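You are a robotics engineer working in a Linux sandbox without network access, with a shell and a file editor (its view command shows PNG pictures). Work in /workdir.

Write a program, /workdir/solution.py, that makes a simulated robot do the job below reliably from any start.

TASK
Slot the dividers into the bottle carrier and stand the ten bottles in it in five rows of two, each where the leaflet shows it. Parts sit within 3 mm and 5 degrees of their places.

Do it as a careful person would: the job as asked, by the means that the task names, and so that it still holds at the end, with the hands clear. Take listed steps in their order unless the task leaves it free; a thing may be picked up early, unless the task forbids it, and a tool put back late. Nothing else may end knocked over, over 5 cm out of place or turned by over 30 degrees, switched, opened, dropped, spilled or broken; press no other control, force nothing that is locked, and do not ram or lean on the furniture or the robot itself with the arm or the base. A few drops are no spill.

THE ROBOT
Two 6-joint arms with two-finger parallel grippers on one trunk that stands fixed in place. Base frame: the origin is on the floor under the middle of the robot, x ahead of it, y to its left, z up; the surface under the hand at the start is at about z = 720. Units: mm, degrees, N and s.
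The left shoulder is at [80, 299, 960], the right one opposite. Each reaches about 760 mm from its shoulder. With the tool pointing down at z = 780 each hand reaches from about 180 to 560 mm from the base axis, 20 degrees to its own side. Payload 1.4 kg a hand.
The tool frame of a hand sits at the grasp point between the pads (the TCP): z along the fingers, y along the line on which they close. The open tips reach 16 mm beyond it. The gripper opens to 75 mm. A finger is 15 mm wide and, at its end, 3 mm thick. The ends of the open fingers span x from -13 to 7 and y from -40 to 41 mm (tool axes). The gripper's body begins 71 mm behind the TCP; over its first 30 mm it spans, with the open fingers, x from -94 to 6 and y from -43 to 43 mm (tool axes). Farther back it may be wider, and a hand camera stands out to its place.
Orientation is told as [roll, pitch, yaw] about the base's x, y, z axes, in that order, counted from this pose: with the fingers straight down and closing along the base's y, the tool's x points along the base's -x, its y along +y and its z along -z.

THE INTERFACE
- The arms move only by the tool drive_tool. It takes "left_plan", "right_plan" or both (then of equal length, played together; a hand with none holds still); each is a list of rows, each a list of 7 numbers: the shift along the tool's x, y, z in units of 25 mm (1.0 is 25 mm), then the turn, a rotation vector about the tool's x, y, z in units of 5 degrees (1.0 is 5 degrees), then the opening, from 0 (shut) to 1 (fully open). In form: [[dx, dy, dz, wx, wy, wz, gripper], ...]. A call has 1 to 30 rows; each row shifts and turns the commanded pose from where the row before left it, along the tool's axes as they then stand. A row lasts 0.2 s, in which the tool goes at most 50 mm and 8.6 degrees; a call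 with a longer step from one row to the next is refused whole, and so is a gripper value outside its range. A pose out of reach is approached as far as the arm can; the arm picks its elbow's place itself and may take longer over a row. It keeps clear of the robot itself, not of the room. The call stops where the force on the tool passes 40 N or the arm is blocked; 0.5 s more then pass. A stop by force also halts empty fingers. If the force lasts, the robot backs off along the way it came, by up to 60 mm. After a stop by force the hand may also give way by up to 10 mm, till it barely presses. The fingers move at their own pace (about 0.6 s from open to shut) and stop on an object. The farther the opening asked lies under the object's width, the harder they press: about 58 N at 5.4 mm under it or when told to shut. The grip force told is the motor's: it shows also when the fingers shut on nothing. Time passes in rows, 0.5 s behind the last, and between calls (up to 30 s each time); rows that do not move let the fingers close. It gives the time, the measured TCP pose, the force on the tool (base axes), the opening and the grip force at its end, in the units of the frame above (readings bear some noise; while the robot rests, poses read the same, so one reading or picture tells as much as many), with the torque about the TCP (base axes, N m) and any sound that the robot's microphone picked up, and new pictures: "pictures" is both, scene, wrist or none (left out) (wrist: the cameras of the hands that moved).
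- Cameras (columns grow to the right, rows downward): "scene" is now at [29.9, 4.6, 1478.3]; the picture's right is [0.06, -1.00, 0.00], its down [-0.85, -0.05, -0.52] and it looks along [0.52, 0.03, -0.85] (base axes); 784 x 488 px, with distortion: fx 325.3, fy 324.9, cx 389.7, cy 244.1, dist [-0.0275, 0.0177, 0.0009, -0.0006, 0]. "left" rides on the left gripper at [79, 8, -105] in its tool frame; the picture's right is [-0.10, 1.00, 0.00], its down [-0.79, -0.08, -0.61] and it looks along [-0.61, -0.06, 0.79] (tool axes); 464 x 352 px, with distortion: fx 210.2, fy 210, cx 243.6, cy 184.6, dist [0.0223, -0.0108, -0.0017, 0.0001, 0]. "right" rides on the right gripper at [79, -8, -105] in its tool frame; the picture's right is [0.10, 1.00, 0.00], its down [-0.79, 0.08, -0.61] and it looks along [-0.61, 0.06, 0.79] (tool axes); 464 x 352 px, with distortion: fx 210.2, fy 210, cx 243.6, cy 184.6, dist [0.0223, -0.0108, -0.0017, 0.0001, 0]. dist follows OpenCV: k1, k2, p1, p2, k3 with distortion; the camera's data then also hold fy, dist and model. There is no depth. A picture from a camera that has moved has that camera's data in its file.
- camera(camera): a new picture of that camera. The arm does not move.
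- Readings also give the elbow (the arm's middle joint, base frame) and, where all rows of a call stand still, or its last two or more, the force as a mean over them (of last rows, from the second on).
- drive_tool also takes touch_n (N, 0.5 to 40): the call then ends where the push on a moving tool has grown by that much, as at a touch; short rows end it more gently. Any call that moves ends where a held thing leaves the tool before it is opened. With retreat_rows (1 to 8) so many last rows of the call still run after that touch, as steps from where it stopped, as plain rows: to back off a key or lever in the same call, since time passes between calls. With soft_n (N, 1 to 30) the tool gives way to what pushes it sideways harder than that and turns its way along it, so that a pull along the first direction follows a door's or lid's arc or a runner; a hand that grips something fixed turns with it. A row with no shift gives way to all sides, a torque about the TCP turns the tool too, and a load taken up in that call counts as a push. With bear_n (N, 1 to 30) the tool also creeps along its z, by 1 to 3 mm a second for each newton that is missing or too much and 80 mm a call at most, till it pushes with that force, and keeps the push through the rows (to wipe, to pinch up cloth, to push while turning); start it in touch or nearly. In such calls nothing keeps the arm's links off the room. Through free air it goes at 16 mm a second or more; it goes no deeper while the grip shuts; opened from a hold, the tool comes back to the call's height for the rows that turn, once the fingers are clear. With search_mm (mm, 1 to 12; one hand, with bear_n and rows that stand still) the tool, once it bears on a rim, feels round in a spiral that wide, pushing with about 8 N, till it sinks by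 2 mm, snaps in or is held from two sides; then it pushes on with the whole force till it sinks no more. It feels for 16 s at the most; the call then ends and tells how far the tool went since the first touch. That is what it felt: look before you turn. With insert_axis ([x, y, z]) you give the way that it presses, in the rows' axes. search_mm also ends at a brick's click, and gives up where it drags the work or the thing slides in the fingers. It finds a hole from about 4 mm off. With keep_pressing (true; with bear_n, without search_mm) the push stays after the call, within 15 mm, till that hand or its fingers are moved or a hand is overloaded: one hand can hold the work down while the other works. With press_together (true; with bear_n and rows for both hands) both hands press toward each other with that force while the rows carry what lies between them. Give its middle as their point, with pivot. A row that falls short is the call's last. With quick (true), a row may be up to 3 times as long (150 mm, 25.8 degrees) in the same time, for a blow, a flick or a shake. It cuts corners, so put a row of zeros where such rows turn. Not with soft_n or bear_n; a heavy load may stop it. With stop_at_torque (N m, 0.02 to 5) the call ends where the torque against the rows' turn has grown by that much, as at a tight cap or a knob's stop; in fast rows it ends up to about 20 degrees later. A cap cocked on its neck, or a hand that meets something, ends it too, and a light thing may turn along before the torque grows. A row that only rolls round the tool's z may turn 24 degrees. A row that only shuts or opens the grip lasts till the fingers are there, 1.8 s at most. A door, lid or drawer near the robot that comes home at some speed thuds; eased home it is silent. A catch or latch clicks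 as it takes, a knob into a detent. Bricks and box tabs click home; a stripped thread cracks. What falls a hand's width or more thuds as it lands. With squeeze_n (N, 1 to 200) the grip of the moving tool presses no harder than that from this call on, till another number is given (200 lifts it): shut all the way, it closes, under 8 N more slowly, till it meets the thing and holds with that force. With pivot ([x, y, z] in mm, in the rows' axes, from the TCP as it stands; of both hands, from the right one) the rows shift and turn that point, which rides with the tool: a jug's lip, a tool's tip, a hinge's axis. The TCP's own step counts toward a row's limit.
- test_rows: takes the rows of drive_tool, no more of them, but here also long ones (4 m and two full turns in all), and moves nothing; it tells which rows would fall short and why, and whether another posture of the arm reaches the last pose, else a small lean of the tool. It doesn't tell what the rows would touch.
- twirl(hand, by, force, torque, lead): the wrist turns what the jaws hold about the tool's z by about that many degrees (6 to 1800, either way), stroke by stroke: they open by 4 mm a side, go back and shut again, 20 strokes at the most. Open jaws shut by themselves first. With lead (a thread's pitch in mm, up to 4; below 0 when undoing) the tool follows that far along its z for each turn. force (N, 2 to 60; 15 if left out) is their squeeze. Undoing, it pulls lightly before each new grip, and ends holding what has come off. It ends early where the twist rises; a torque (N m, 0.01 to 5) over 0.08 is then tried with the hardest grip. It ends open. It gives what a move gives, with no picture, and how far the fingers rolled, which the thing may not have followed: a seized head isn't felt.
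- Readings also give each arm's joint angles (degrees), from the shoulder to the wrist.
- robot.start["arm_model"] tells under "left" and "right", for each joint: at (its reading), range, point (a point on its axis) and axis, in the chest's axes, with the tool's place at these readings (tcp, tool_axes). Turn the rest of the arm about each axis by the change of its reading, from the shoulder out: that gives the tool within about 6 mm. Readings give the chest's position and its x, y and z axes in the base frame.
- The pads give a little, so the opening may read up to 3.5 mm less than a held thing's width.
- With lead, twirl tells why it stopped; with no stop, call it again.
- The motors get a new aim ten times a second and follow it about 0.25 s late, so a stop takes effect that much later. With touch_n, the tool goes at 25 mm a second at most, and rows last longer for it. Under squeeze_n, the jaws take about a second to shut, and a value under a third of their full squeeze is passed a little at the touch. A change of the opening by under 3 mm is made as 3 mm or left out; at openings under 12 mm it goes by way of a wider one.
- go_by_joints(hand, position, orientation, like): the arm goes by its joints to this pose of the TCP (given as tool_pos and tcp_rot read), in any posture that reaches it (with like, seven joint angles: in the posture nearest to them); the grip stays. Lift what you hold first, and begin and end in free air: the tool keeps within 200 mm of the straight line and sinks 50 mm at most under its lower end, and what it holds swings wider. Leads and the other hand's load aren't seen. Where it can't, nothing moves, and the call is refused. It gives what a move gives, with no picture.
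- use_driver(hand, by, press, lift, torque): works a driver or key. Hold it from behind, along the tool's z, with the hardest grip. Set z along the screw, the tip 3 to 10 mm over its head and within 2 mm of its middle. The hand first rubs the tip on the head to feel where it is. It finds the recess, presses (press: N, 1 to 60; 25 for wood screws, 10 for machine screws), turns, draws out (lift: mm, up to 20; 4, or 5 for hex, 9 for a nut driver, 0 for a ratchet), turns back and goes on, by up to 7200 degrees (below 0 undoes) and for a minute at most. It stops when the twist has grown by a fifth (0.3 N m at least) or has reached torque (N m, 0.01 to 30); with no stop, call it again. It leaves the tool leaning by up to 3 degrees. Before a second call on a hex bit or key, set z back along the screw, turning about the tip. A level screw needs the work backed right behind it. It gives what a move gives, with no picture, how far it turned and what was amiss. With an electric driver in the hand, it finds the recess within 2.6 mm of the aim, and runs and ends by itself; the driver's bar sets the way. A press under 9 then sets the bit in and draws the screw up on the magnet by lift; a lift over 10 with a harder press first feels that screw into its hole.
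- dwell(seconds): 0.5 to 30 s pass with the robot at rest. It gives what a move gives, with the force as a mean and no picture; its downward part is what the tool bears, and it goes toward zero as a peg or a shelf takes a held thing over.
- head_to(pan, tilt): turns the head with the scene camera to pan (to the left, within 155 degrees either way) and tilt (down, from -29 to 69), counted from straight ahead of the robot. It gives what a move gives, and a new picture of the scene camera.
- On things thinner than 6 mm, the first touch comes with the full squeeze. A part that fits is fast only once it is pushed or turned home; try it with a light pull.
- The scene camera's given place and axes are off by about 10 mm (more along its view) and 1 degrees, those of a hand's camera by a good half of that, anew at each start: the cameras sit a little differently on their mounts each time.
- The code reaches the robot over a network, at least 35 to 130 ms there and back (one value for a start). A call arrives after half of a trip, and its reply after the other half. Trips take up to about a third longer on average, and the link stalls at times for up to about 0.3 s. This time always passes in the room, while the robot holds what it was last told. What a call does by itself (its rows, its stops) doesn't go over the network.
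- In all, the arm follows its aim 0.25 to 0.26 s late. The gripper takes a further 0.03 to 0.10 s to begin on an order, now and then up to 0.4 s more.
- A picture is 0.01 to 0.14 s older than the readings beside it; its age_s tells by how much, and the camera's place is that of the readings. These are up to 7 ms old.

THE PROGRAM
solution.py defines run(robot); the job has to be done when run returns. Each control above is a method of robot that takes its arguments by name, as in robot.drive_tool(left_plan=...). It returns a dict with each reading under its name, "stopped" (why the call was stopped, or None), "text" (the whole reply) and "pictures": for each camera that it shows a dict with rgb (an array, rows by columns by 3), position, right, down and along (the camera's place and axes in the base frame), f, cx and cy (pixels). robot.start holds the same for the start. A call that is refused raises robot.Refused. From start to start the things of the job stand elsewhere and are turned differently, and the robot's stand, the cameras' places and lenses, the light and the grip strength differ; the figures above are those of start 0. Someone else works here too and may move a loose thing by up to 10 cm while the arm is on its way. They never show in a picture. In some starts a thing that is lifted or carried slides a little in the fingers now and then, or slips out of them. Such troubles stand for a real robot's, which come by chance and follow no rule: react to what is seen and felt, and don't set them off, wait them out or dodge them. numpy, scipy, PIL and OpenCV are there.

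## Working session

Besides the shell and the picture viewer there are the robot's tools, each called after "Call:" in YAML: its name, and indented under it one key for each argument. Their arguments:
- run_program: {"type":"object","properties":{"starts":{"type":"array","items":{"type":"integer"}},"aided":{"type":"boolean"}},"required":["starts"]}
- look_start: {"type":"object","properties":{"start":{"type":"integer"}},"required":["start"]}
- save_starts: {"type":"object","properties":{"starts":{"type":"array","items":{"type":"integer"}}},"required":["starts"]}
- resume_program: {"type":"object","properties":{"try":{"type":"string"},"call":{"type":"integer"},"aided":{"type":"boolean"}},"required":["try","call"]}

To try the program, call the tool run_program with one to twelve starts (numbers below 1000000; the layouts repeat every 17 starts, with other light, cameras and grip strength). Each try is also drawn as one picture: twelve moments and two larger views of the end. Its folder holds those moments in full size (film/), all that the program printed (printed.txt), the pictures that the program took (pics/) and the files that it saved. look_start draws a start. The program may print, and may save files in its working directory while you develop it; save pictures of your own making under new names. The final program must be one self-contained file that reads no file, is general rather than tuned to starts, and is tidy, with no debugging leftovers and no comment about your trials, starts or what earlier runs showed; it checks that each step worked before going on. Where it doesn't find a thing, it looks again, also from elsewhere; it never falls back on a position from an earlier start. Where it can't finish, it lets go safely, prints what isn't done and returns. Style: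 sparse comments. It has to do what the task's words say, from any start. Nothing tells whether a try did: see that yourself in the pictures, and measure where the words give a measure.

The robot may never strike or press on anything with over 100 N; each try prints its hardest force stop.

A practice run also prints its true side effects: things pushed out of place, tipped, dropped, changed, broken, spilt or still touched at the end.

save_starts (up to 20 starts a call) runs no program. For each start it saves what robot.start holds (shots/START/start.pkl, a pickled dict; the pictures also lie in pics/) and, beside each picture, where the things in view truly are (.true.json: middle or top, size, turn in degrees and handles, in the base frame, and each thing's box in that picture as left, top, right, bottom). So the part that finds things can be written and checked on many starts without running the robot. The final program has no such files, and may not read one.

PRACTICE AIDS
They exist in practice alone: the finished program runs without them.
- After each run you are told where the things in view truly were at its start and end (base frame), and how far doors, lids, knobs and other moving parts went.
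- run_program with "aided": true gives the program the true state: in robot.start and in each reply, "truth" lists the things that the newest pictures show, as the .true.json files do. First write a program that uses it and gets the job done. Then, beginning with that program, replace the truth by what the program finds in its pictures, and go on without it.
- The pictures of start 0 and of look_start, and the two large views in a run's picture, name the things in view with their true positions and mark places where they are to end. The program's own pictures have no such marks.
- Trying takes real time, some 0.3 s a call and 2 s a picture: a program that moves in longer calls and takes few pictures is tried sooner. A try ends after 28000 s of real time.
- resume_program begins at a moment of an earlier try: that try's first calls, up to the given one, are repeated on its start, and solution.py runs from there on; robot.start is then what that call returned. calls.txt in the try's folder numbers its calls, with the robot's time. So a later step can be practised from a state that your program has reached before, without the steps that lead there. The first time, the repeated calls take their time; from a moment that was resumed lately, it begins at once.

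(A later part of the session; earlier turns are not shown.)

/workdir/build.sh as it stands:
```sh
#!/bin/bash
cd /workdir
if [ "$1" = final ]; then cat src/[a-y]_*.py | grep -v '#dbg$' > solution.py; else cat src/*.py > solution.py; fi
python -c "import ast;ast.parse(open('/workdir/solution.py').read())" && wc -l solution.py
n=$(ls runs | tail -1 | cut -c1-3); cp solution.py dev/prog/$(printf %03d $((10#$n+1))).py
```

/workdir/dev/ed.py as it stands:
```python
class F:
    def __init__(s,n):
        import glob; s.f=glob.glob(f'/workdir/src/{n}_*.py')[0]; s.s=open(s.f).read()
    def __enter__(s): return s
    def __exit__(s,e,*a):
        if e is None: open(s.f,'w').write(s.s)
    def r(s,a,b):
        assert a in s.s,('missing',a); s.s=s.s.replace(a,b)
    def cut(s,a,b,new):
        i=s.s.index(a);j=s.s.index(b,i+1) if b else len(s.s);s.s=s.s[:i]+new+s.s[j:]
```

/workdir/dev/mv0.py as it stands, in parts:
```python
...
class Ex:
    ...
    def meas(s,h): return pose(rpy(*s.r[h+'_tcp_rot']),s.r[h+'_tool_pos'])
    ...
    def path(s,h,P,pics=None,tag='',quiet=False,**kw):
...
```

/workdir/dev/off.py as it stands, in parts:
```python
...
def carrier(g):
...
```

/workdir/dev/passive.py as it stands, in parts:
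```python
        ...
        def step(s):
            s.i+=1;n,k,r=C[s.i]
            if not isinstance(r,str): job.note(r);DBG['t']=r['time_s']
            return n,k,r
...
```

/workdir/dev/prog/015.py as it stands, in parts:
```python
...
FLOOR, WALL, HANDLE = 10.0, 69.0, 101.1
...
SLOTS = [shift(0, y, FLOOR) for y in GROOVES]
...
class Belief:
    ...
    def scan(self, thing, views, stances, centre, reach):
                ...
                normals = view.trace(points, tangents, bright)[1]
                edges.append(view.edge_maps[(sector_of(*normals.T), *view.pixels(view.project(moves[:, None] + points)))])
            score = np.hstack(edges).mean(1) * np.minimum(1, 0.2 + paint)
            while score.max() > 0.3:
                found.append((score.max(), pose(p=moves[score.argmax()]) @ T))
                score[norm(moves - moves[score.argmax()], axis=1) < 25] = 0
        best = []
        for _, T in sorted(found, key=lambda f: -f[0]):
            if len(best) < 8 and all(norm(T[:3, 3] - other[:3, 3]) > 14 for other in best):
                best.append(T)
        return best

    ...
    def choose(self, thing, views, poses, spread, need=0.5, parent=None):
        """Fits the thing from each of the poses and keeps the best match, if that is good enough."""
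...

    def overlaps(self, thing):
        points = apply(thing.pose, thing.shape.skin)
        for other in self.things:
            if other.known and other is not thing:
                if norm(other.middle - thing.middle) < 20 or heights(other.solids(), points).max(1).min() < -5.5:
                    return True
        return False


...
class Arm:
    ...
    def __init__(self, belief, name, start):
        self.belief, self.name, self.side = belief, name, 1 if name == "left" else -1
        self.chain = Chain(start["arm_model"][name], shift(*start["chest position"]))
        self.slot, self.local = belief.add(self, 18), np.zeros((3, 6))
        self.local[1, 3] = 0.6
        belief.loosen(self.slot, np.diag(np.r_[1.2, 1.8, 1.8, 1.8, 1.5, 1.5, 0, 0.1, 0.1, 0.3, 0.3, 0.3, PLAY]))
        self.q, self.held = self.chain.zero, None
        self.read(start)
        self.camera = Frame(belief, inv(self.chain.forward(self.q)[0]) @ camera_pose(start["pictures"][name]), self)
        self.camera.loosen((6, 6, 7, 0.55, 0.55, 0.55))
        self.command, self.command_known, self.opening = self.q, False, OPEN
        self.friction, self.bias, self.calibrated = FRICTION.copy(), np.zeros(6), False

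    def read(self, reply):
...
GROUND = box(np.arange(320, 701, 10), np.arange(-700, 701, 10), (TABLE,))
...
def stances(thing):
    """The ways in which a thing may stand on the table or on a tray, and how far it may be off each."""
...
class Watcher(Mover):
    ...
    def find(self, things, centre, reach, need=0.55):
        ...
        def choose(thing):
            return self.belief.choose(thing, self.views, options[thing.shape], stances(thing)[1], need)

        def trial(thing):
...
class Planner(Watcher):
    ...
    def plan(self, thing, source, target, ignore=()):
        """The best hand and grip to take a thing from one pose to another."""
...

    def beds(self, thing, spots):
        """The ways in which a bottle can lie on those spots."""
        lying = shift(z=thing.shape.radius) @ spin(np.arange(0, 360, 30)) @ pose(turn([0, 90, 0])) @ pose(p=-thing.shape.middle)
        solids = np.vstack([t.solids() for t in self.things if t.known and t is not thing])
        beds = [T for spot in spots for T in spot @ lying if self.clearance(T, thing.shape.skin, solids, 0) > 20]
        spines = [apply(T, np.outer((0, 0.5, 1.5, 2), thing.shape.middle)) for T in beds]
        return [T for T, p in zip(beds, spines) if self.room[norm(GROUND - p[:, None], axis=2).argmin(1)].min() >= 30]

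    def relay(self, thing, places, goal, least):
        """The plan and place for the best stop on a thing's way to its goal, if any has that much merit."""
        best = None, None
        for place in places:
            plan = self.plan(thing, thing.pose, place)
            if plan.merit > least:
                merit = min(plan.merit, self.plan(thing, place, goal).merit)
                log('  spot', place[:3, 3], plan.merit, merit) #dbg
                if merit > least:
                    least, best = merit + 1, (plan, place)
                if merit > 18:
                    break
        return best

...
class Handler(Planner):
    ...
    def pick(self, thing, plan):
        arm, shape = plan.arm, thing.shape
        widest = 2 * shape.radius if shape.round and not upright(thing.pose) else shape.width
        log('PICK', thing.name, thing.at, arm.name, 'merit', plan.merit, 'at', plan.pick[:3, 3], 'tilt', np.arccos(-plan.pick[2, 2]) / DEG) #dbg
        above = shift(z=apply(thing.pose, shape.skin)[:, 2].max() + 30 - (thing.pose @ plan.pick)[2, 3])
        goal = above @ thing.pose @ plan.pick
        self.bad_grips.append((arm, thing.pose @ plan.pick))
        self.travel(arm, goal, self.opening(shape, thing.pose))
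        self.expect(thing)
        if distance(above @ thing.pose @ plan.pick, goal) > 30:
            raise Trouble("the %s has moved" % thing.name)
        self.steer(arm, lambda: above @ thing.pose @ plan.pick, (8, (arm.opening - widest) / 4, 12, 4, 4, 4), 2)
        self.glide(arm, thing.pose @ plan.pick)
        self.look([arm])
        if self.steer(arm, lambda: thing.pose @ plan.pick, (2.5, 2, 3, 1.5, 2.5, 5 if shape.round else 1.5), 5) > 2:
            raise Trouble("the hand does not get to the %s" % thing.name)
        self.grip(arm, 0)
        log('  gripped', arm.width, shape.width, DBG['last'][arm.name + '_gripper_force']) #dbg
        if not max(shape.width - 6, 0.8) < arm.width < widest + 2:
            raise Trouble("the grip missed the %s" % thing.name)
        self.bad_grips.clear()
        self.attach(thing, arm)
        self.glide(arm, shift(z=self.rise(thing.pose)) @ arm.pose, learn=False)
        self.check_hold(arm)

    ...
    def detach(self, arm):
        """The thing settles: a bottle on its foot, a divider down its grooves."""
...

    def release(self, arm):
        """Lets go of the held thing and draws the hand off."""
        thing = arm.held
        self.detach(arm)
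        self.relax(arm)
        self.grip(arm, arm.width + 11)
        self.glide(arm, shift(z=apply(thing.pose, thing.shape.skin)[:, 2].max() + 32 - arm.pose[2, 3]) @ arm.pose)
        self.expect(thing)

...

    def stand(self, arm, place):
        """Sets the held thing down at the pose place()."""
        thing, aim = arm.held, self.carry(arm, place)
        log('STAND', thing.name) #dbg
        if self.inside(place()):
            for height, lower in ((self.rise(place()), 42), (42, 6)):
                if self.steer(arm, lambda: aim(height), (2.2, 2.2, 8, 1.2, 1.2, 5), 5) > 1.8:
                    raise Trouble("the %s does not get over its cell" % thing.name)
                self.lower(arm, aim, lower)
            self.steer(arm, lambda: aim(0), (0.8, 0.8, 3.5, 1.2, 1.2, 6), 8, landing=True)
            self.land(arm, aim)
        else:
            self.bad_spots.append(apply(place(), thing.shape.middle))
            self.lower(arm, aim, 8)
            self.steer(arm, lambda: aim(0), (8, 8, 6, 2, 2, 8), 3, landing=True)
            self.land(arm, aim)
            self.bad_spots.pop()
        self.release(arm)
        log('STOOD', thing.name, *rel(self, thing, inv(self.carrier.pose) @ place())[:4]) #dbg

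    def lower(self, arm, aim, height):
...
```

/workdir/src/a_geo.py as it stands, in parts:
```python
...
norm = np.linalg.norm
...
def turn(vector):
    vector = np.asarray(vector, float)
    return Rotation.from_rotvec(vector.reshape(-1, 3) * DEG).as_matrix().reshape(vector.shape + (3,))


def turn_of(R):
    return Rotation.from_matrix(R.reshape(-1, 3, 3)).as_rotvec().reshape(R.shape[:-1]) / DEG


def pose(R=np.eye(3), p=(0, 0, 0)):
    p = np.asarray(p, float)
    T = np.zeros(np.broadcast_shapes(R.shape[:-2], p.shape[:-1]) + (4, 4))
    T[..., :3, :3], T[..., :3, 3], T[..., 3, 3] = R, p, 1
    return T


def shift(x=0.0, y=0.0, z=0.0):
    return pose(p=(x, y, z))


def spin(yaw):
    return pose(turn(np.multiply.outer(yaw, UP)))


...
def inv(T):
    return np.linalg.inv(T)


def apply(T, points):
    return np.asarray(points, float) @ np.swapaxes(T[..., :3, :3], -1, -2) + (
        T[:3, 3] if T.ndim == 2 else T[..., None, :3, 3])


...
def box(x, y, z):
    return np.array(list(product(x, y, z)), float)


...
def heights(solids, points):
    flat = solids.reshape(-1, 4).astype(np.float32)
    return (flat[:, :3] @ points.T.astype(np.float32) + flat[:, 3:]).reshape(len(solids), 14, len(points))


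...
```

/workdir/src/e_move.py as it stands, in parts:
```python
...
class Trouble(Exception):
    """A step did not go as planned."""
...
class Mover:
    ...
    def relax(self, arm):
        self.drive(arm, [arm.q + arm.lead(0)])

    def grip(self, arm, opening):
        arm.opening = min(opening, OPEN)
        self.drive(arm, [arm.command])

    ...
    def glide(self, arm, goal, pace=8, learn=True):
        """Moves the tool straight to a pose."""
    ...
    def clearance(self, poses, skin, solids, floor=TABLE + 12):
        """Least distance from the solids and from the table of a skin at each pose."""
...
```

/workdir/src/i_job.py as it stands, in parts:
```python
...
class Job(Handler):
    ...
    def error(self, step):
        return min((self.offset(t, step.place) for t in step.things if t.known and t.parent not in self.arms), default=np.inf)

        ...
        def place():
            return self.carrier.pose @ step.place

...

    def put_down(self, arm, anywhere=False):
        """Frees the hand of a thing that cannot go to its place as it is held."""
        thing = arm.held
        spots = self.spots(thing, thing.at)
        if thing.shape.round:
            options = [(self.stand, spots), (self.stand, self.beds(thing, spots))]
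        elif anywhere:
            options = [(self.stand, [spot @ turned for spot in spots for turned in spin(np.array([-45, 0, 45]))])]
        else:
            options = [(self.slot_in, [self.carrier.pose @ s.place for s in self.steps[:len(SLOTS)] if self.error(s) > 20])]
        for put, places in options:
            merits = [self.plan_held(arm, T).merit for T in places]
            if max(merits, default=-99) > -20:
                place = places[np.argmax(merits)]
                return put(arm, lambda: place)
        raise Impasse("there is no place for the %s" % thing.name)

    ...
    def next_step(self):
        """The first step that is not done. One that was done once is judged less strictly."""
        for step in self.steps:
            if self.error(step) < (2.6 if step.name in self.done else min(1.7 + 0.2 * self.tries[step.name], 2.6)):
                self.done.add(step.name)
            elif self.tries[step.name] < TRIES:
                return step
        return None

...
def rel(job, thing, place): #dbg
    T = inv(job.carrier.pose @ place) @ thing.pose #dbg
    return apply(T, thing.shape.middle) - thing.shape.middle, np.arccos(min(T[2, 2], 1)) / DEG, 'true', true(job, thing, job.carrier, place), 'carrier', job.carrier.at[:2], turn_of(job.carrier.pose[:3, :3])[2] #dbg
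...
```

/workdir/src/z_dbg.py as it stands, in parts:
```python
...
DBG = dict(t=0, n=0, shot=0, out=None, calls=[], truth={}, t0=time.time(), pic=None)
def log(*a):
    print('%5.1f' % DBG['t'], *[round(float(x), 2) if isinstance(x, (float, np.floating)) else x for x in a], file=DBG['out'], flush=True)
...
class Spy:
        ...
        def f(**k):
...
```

```bash
cd /workdir/dev; cat > meas.py <<'E'
# meas.py FILE: lines "start cx cy yaw, 4 dividers x y, 10 bottles x y"
import sys,numpy as np
names='blac pink gree blue cora lila purp whit yell grey'.split()
cells=np.array([(32*s,y) for y in (122,61,0,-61,-122) for s in (1,-1)]);A=[]
for l in open(sys.argv[1]):
    v=np.array(l.split(),float)
    if not len(v): continue
    c,yaw,d,b=v[1:3],v[3]+90,v[4:12].reshape(4,2),v[12:].reshape(10,2)
    d=d[np.argsort(d[:,1])];u=np.array([-3,-1,1,3])@d
    a=np.radians(np.clip((np.degrees(np.arctan2(-u[0],u[1]))+yaw)/2,yaw-.5,yaw+.5));R=np.array([[np.cos(a),-np.sin(a)],[np.sin(a),np.cos(a)]])
    e=(b-c)@R-cells;ed=(d-c)@R-[(0,y) for y in (-91.5,-30.5,30.5,91.5)];A.append(e)
    n=np.hypot(*e.T);print(int(v[0]),'div %.1f'%np.hypot(*ed.T).max(),'bottles',*n.round(1),' max %.1f'%n.max())
A=np.array(A)
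for i,n in enumerate(names): print(n,A[:,i].mean(0).round(1),A[:,i].std(0).round(1),end=' | ')
E
cat > m015.txt <<'E'
31 533 -4 -92 531 -96 532 -35 535 26 536 87 570 118 504 119 568 54 503 57 566 -4 502 -3 564 -65 499 -64 561 -128 497 -126
32 526 -1 -91 525 -93 526 -32 526 29 527 90 559 120 495 121 559 58 494 59 558 -2 494 -1 556 -61 493 -62 555 -124 492 -124
33 547 -6 -97 537 -98 544 -37 552 23 559 84 595 112 529 118 587 52 522 57 579 -11 516 -3 572 -71 509 -63 564 -131 502 -125
34 580 10 -75 588 -19 604 -78 572 40 557 98 580 136 518 120 595 77 533 61 612 18 548 1 627 -40 564 -56 642 -99 581 -117
35 559 -4 -93 556 -96 558 -35 561 27 564 88 598 117 532 120 592 57 529 58 591 -6 526 -4 590 -65 524 -63 586 -127 521 -125
36 549 -9 -99 536 -100 545 -40 554 21 563 80 597 107 535 117 590 45 527 56 580 -14 517 -5 572 -75 510 -65 561 -136 500 -126
37 573 -6 -94 567 -97 571 -37 575 24 579 85 612 114 549 117 608 51 545 58 604 -7 542 -4 601 -69 537 -66 596 -129 533 -127
38 530 9 -97 519 -82 526 -22 534 39 541 99 577 126 512 134 569 64 506 73 561 5 498 12 555 -56 490 -48 548 -116 483 -110
40 574 -21 -104 552 -109 567 -50 582 8 597 68 634 92 571 105 620 29 557 45 605 -29 543 -14 590 -88 529 -74 576 -147 514 -133
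41 562 6 -90 563 -86 563 -26 562 36 562 97 594 128 529 126 593 66 529 66 594 7 530 4 594 -55 529 -55 593 -117 531 -117
42 569 17 -80 585 -73 575 -13 564 47 554 107 578 144 515 133 589 83 526 72 601 23 537 11 612 -37 549 -49 622 -97 558 -109
E
python meas.py m015.txt; sed -n 140,201p ../src/b_models.py
```

```text
31 div 1.1 bottles 1.5 0.9 2.2 1.0 1.4 1.0 1.4 0.1 1.0 1.1  max 2.2
32 div 0.7 bottles 0.9 0.8 1.6 1.7 0.6 0.4 1.8 0.5 1.5 1.5  max 1.8
33 div 1.8 bottles 1.6 1.5 1.6 1.6 1.1 1.2 0.9 1.2 0.1 2.4  max 2.4
34 div 0.8 bottles 0.6 0.6 0.2 0.5 1.1 1.3 0.7 1.5 0.7 0.9  max 1.5
35 div 1.5 bottles 1.3 1.1 2.5 1.1 0.5 1.9 2.5 0.4 1.0 0.7  max 2.5
36 div 1.4 bottles 2.2 1.1 1.4 0.4 0.6 0.9 1.1 2.0 1.9 1.8  max 2.2
37 div 0.6 bottles 1.3 1.0 2.0 1.0 1.5 0.9 0.2 1.3 1.1 1.5  max 2.0
38 div 0.8 bottles 0.4 1.1 1.7 0.6 0.8 0.9 0.9 0.9 1.1 1.8  max 1.8
40 div 0.8 bottles 2.7 1.8 1.3 1.3 0.2 0.8 0.1 1.9 0.8 1.7  max 2.7
41 div 1.7 bottles 0.4 2.0 1.4 1.2 0.9 1.9 0.2 1.2 1.8 1.1  max 2.0
42 div 0.8 bottles 2.0 2.0 1.1 1.1 0.7 0.7 1.1 1.1 0.8 0.6  max 2.0
blac [-0.2  0.5] [1.2 0.8] | pink [-0.8 -0.2] [0.6 0.9] | gree [-0.2 -0.7] [0.8 1.2] | blue [-0.4 -0.5] [0.5 0.8] | cora [0.1 0. ] [0.6 0.7] | lila [-0.  -0.8] [0.7 0.6] | purp [0.5 0.3] [0.8 0.7] | whit [ 0.3 -0.3] [0.9 0.7] | yell [-0.1 -0.1] [0.8 0.8] | grey [ 0.4 -1.1] [0.7 0.4] |                   box((-69.6, 69.6), (151.8 * s, 158.5 * s), (85.5, HANDLE))]
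        edges += [((69.9 * s, -147, 68.7), (69.9 * s, 147, 68.7), -x), ((3.5 * s, -147, 38.7), (3.5 * s, 147, 38.7), -x),
                  ((69.4 * s, -157, 2.2), (69.4 * s, 157, 2.2)), ((-67, 160.5 * s, 2.2), (67, 160.5 * s, 2.2)),
                  ((-70.2, 23.1 * s, 17), (-70.2, 23.1 * s, 60), -y)]
        edges += [((60.2 * s, a - 8, 69.2), (60.2 * s, b + 8, 69.2), x) for a, b in zip(stops, stops[1:])]
        for t in (-1, 1):
            face, bar = (155 + 4.7 * t) * s, (155.15 + 3.35 * t) * s
            hulls.append(box((42.3 * t, 69.6 * t), (150.3 * s, 159.7 * s), (2, 85.5)))
            edges += [((-65, bar, HANDLE), (65, bar, HANDLE), ANY, t * y, UP),
                      ((-40, bar, 85.5), (40, bar, 85.5), ANY, t * y, -UP), ((-40, face, 61), (40, face, 61)),
                      ((-42.3, face, 63), (-42.3, face, 80)), ((42.3, face, 63), (42.3, face, 80)),
                      ((69.6 * t, 160 * s, 3), (69.6 * t, 160 * s, 81), ANY, (t, 0, 0), y),
                      ((69.6 * t, 150.2 * s, 72), (69.6 * t, 150.2 * s, 83), ANY, (t, 0, 0), -y)]
            edges += [((60 * s, g + 3.3 * t, 14), (60 * s, g + 3.3 * t, 60), (0, t, 0)) for g in GROOVES]
    return Shape(hulls, edges, tint(0.28, -0.4, 0), box((-65, 65), (-122, -61, 0, 61, 122), (WALL,)))


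def divider_shape():
    """x points along the divider, whose origin is the middle of its foot."""
    edges = []
    for s in (-1, 1):
        y = 2.4 * s
        edges += [((-57, y, 71), (57, y, 71), (0, -s, 0)), ((62 * s, -1, 70.9), (62 * s, 1, 70.9), ANY, (s, 0, 0), UP)]
        for t in (-1, 1):
            edges += [((63.3 * t, y, 8), (63.3 * t, y, 66), ANY, (t, 0, 0), (0, s, 0)), ((10 * t, y, -0.8), (56 * t, y, -0.8)),
                      ((5 * t, y, 6), (5 * t, y, 28), ANY, (-t, 0, 0), (0, s, 0))]
    paint = np.vstack([box((-48, -24, 0, 24, 48), (-2.4, 2.4), (42, 60)), box((-48, -24, 0, 24, 48), (0,), (71,))])
    grips = [tool((x, 0, 61), 0, tilt) for x in (0, -20, -40) for tilt in range(0, 71, 5)]
    return Shape([box((-63.3, 63.3), (-2.4, 2.4), (0, 71))], edges, tint(0.22, -0.38, -0.1), paint, grips)


CARRIER, DIVIDER = carrier_shape(), divider_shape()

# A bottle: profile as (radius, height), seams as (radius, height, brighter side), how low to grip, weight, colour.
WAISTED = ([(24, 0), (24.6, 3.6), (24.5, 27.3), (21.4, 57.4), (22.7, 72), (24.9, 95.2), (24, 102.7), (16, 123.6),
            (19.4, 124.2), (19.3, 146.8), (18.5, 148.1)], [(18.6, 147.9, 0)], 124, 1.8)
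FLASK = ([(22.8, 0), (23.3, 2.9), (23.4, 150.4), (22.5, 151.4)], [(23.4, 125.4, 1), (23.6, 123.5, -1), (19.8, 151.8, 0)],
         126, 2.65)
BOTTLES = {
    "black": Bottle([(22.5, 0), (25.3, 1.9), (25.6, 41.2), (24.6, 48), (24.4, 66.4), (25.5, 72.5), (25.9, 92.9),
                     (24.9, 100.8), (15.6, 115.4), (18.9, 117.1), (18.8, 136.5), (11.9, 137.6), (11.9, 153.1),
                     (10.9, 154.1)], [], 116, 1.8, tint(0.06, -0.13, -1.22, 0.04)),
    "pink": Bottle([(22.2, 0), (26, 2.9), (26, 93.5), (24.6, 96.3), (24.3, 117.9), (23.2, 119.3), (19, 119.6),
                    (16.9, 126.7), (11, 132.4), (3.5, 135)], [], 99, 0.85, tint(0.28, -0.06, 0)),
    "green": Bottle(*WAISTED, tint(-0.44, -0.93, -0.45, 0.03)),
    "blue": Bottle([(23, 0), (24.8, 2.8), (25, 95.1), (24.5, 99.1), (24.3, 115.5), (22.8, 117.1), (13, 117.3),
                    (12.8, 129.4), (9.6, 134.8), (3.2, 138.1)], [], 97, 1.8, tint(-0.22, 0.24, -0.25)),
    "coral": Bottle(*FLASK, tint(0.78, 0.01, 0)),
    "lilac": Bottle(*WAISTED, tint(0.12, 0.14, -0.35)),
    "purple": Bottle(*FLASK, tint(0.5, 0.58, -0.55)),
    "white": Bottle([(20.9, 0), (23.9, 2.5), (24, 115.8), (24.5, 119), (24.3, 148), (23, 149.5)], [(24.8, 117.6, 1)],
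                    125, 2.1, tint(0, -0.04, -0.05)),
    "yellow": Bottle([(21.1, 0), (24.3, 1.5), (24.9, 99.8), (21.9, 104), (21.8, 120.7), (21.1, 121.2)], [(21.7, 120.8, 0)],
                     106, 1.65, tint(0.08, -0.83, -0.25)),
    "grey": Bottle([(24.3, 0), (24.8, 3.9), (25.3, 100), (25.2, 124.2), (24, 125.2)], [(25.6, 101.4, 1)],
                   104, 1.65, tint(-0.07, 0.03, -0.55)),
}

# The leaflet's steps: the bottles of each pair of cells, at the back and at the labelled wall.
LEAFLET = (("black", "pink"), ("green", "blue"), ("coral", "lilac"), ("purple", "white"), ("yellow", "grey"))
CELLS = {name: shift(x, 122 - 61 * i, FLOOR) for i, pair in enumerate(LEAFLET) for name, x in zip(pair, (32, -31.5))}
SLOTS = [shift(0, y, FLOOR) for y in GROOVES]
```

```bash
cd /workdir/dev; cat > meas2.py <<'E'
import sys,re,io,contextlib,numpy as np
np.set_printoptions(precision=1,suppress=True,linewidth=200)
TR=[];FI=[];ST=[];ALL={}
for run in sys.argv[1:]:
    sys.argv=['',f'm{run}.txt']
    with contextlib.redirect_stdout(io.StringIO()): exec(open('meas.py').read())
    TR+=list(A)
    for l in open(f'm{run}.txt'):
        s=open(f'/workdir/runs/{run}_start{l.split()[0]}/out.txt').read()
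        g=lambda p:[np.array(x.split(),float)[:2] for x in re.findall(p,s)]
        FI.append([g(rf'FINAL {n}\w* bottle \[(.*?)\]')[-1]+(0.5*(i%2),0) for i,n in enumerate(names)])
        ST.append([g(rf'STOOD {n}\w* \[(.*?)\]')[-1]+(0.5*(i%2),0) for i,n in enumerate(names)])
        s=s[s.index('STEP black'):]
        for m in re.finditer(r'land left \[(.*?)\]\n(?:(?!.*STOOD|.*land).*\n)*.*STOOD (\w+) \[(.*?)\]',s):
            ALL.setdefault(m[2][:4],[]).append(np.r_[np.array(m[1].split(),float),np.array(m[3].split(),float)[:2]])
TR,FI,ST=map(np.array,(TR,FI,ST))
for i,n in enumerate(names):
    a=np.array(ALL[n])
    print(n,'true',TR[:,i].mean(0),TR[:,i].std(0),'final-true',(FI-TR)[:,i].mean(0),(FI-TR)[:,i].std(0),'stood-true',(ST-TR)[:,i].mean(0),(ST-TR)[:,i].std(0),'n',len(a),'land',a[:,:3].mean(0),a[:,:3].std(0),'stood-land',(a[:,3:]-a[:,:2]).mean(0),(a[:,3:]-a[:,:2]).std(0))
E
python meas2.py 015
```

```text
blac true [-0.2  0.5] [1.2 0.8] final-true [0.2 0.4] [0.4 0.5] stood-true [0.2 0.3] [0.5 0.6] n 17 land [ 0.   0.8 -0. ] [0.7 1.  0.3] stood-land [0.1 0.1] [1.3 1.2]
pink true [-0.8 -0.2] [0.6 0.9] final-true [0.3 0.4] [0.4 0.4] stood-true [0.2 0.2] [0.4 0.5] n 14 land [-0.5  0.1 -0.2] [0.7 0.5 0.3] stood-land [-0.9  0.1] [0.8 1. ]
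gree true [-0.2 -0.7] [0.8 1.2] final-true [-0.   0.3] [0.5 0.4] stood-true [ 0.1 -0.2] [0.6 0.8] n 14 land [0.2 0.5 0.3] [0.7 1.  0.5] stood-land [-0.7 -1.4] [0.7 1. ]
blue true [-0.4 -0.5] [0.5 0.8] final-true [0.3 0.3] [0.4 0.3] stood-true [0.1 0.3] [0.3 0.4] n 19 land [-0.3  0.8  0.3] [0.9 1.1 0.3] stood-land [-0.7 -1.1] [0.7 1.6]
cora true [0.1 0. ] [0.6 0.7] final-true [0.2 0. ] [0.5 0.5] stood-true [0.1 0.1] [0.3 0.4] n 12 land [ 0.1  0.  -0.1] [0.6 0.9 0.3] stood-land [0.3 0. ] [0.7 0.8]
lila true [-0.  -0.8] [0.7 0.6] final-true [-0.   0.4] [0.5 0.5] stood-true [0.  0.6] [0.4 0.5] n 14 land [-0.2  0.2  0.3] [1.  0.9 0.2] stood-land [-0.5 -0.7] [0.7 0.8]
purp true [0.5 0.3] [0.8 0.7] final-true [ 0.1 -0. ] [0.5 0.5] stood-true [-0.1 -0.2] [0.5 0.5] n 12 land [0.3 0.7 0.1] [0.6 0.7 0.3] stood-land [ 0.1 -0.4] [0.4 0.7]
whit true [ 0.3 -0.3] [0.9 0.7] final-true [0.2 0.4] [0.3 0.5] stood-true [-0.1  0.3] [0.5 0.5] n 11 land [-0.  -0.7  0.1] [0.8 0.7 0.3] stood-land [-0.3  0.7] [0.6 0.9]
yell true [-0.1 -0.1] [0.8 0.8] final-true [ 0.1 -0.1] [0.3 0.4] stood-true [-0.1  0.1] [0.4 0.5] n 11 land [-0.1  0.7 -0.1] [0.7 0.8 0.2] stood-land [-0.1 -0.8] [0.6 0.8]
grey true [ 0.4 -1.1] [0.7 0.4] final-true [-0.   0.3] [0.4 0.5] stood-true [0.  0.4] [0.5 0.5] n 12 land [0.3 0.2 0.1] [0.5 0.5 0.2] stood-land [-0.5 -1. ] [0.5 0.6]
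```

```bash
cd /workdir/dev; cat > /tmp/e8.py <<'E'
import sys; sys.path.insert(0,'/workdir/dev')
from ed import F
with F('b') as f:
    f.r('shift(x, 122 - 61 * i, FLOOR)','shift(x, 122.2 - 61 * i, FLOOR)')
with F('c') as f:
    f.r('if len(best) < 8 and all(norm(T[:3, 3] - other[:3, 3]) > 14 for other in best):','if len(best) < 50 and all(norm(T[:3, 3] - other[:3, 3]) > 14 for other in best):')
    f.cut('    def overlaps(self, thing):',None,'''    def taken(self, thing, T):
        """Whether another thing of the same shape is known to be at about that pose."""
        twins = [t for t in self.things if t.known and t is not thing and t.shape is thing.shape]
        return any((abs(apply(inv(t.pose), T[:3, 3])) < (115, 18, 60)).all() for t in twins)

    def overlaps(self, thing):
        points = apply(thing.pose, thing.shape.skin)
        for other in self.things:
            if other.known and other is not thing:
                if norm(other.middle - thing.middle) < 20 or heights(other.solids(), points).max(1).min() < -5.5:
                    return True
        return self.taken(thing, thing.pose)
''')
with F('f') as f:
    f.r('''            return self.belief.choose(thing, self.views, options[thing.shape], stances(thing)[1], need)
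''','''            poses = [T for T in options[thing.shape] if not self.belief.taken(thing, T)]
            return self.belief.choose(thing, self.views, poses[:8], stances(thing)[1], need)
''')
with F('g') as f:
    f.cut('    def beds(','    def relay(','''    def beds(self, thing, spots):
        """The ways in which a bottle can lie, or a divider stand, on those spots."""
        shape, beds = thing.shape, []
        rest = pose(turn([0, 90, 0]), (-shape.height / 2, 0, shape.radius)) if shape.round else np.eye(4)
        solids = np.vstack([t.solids() for t in self.things if t.known and t is not thing])
        for spot, turned in product(spots, spin(np.arange(0, 360 if shape.round else 180, 30))):
            spine = apply(spot @ turned, box((-70, -35, 35, 70), (0,), (0,)))
            room = self.room[norm(GROUND - spine[:, None], axis=2).argmin(1)].min()
            if room >= 30 and self.clearance(spot @ turned @ rest, shape.skin, solids, 0) > 20:
                beds.append(spot @ turned @ rest)
        return beds

''')
with F('h') as f:
    f.r('''        self.grip(arm, 0)
        log('  gripped', arm.width, shape.width, DBG['last'][arm.name + '_gripper_force']) #dbg
        if not max(shape.width - 6, 0.8) < arm.width < widest + 2:
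            raise Trouble("the grip missed the %s" % thing.name)
''','''        arm.planned_grip = plan.pick
        self.seize(thing, arm, widest)

    def seize(self, thing, arm, widest):
        """Shuts the fingers on the thing and lifts it."""
        self.grip(arm, 0)
        log('  gripped', arm.width, thing.shape.width, DBG['last'][arm.name + '_gripper_force']) #dbg
        if not max(thing.shape.width - 6, 0.8) < arm.width < widest + 2:
            raise Trouble("the grip missed the %s" % thing.name)
''')
    f.r('''        thing = arm.held
        self.detach(arm)
        self.relax(arm)
        self.grip(arm, arm.width + 11)
''','''        thing = arm.held
        self.unclasp(arm, 11)
''')
    f.r('''    def release(self, arm):''','''    def unclasp(self, arm, by):
        self.detach(arm)
        self.relax(arm)
        self.grip(arm, arm.width + by)

    def release(self, arm):''')
    f.r('''    def stand(self, arm, place):
        """Sets the held thing down at the pose place()."""
''','''    def stand(self, arm, place):
        thing = arm.held #dbg
        self.set_down(arm, place)
        self.release(arm)
        log('STOOD', thing.name, *rel(self, thing, inv(self.carrier.pose) @ place())[:4]) #dbg

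    def regrip(self, arm, place):
        """Rests a thing that has slid, and takes it again as was planned while it stays between the fingers."""
        thing = arm.held
        self.set_down(arm, place)
        meant = thing.local @ arm.planned_grip
        log('REGRIP', meant[:3, 3], turn_of(meant[:3, :3])) #dbg
        self.unclasp(arm, 8)
        self.glide(arm, arm.pose @ pose(turn(turn_of(meant[:3, :3]) * (0, 1, 0)), meant[:3, 3] * (1, 0, 1)), 4)
        self.seize(thing, arm, thing.shape.width)

    def set_down(self, arm, place):
        """Sets the held thing down at the pose place()."""
''')
    f.r('''            self.bad_spots.pop()
        self.release(arm)
        log('STOOD', thing.name, *rel(self, thing, inv(self.carrier.pose) @ place())[:4]) #dbg
''','''            self.bad_spots.pop()
''')
with F('d') as f:
    f.r('self.q, self.held = self.chain.zero, None','self.q, self.held, self.planned_grip = self.chain.zero, None, None')
with F('i') as f:
    f.cut('    def put_down(','        for put, places in options','''    def put_down(self, arm, for_good=False):
        """Deals with a thing that cannot go to its place as it is held."""
        thing = arm.held
        spots = self.spots(thing, thing.at)
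        beds = self.beds(thing, spots)
        if thing.shape.round:
            options = [(self.stand, spots), (self.stand, beds)]
        else:
            slots = [self.carrier.pose @ s.place for s in self.steps[:len(SLOTS)] if self.error(s) > 20]
            options = [(self.stand, beds)] if for_good else [(self.slot_in, slots), (self.regrip, beds)]
''')
    f.r('(2.6 if step.name in self.done else min(1.7 + 0.2 * self.tries[step.name], 2.6))','(2.4 if step.name in self.done else min(1.7 + 0.17 * self.tries[step.name], 2.4))')
E
python /tmp/e8.py; cd ..; ./build.sh; cat dev/dry.sh; grep -n "def pose\|def shift\|def spin\|def tool\|def upright" -A4 src/a_geo.py | head -50
```

```text
1987 solution.py
cd /workdir/dev
(for i in 0 2 4 6 8 10 12 14 16; do python t5.py $i > /tmp/dry$i.txt 2>&1; done) & (for i in 1 3 5 7 9 11 13 15; do python t5.py $i > /tmp/dry$i.txt 2>&1; done); wait
bash drysum.sh
34:def pose(R=np.eye(3), p=(0, 0, 0)):
35-    p = np.asarray(p, float)
36-    T = np.zeros(np.broadcast_shapes(R.shape[:-2], p.shape[:-1]) + (4, 4))
37-    T[..., :3, :3], T[..., :3, 3], T[..., 3, 3] = R, p, 1
38-    return T
--
41:def shift(x=0.0, y=0.0, z=0.0):
42-    return pose(p=(x, y, z))
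43-
44-
45:def spin(yaw):
46-    return pose(turn(np.multiply.outer(yaw, UP)))
47-
48-
49:def tool(p, yaw=0.0, tilt=0.0):
50-    """Tool pose whose fingers lean from straight down toward the heading yaw."""
51-    return pose(turn([0, 0, yaw]) @ turn([0, 180 - tilt, 0]), p)
52-
53-
--
67:def upright(T):
68-    return T[2, 2] > np.cos(8 * DEG)
69-
70-
71-def twists(axes, points):
```

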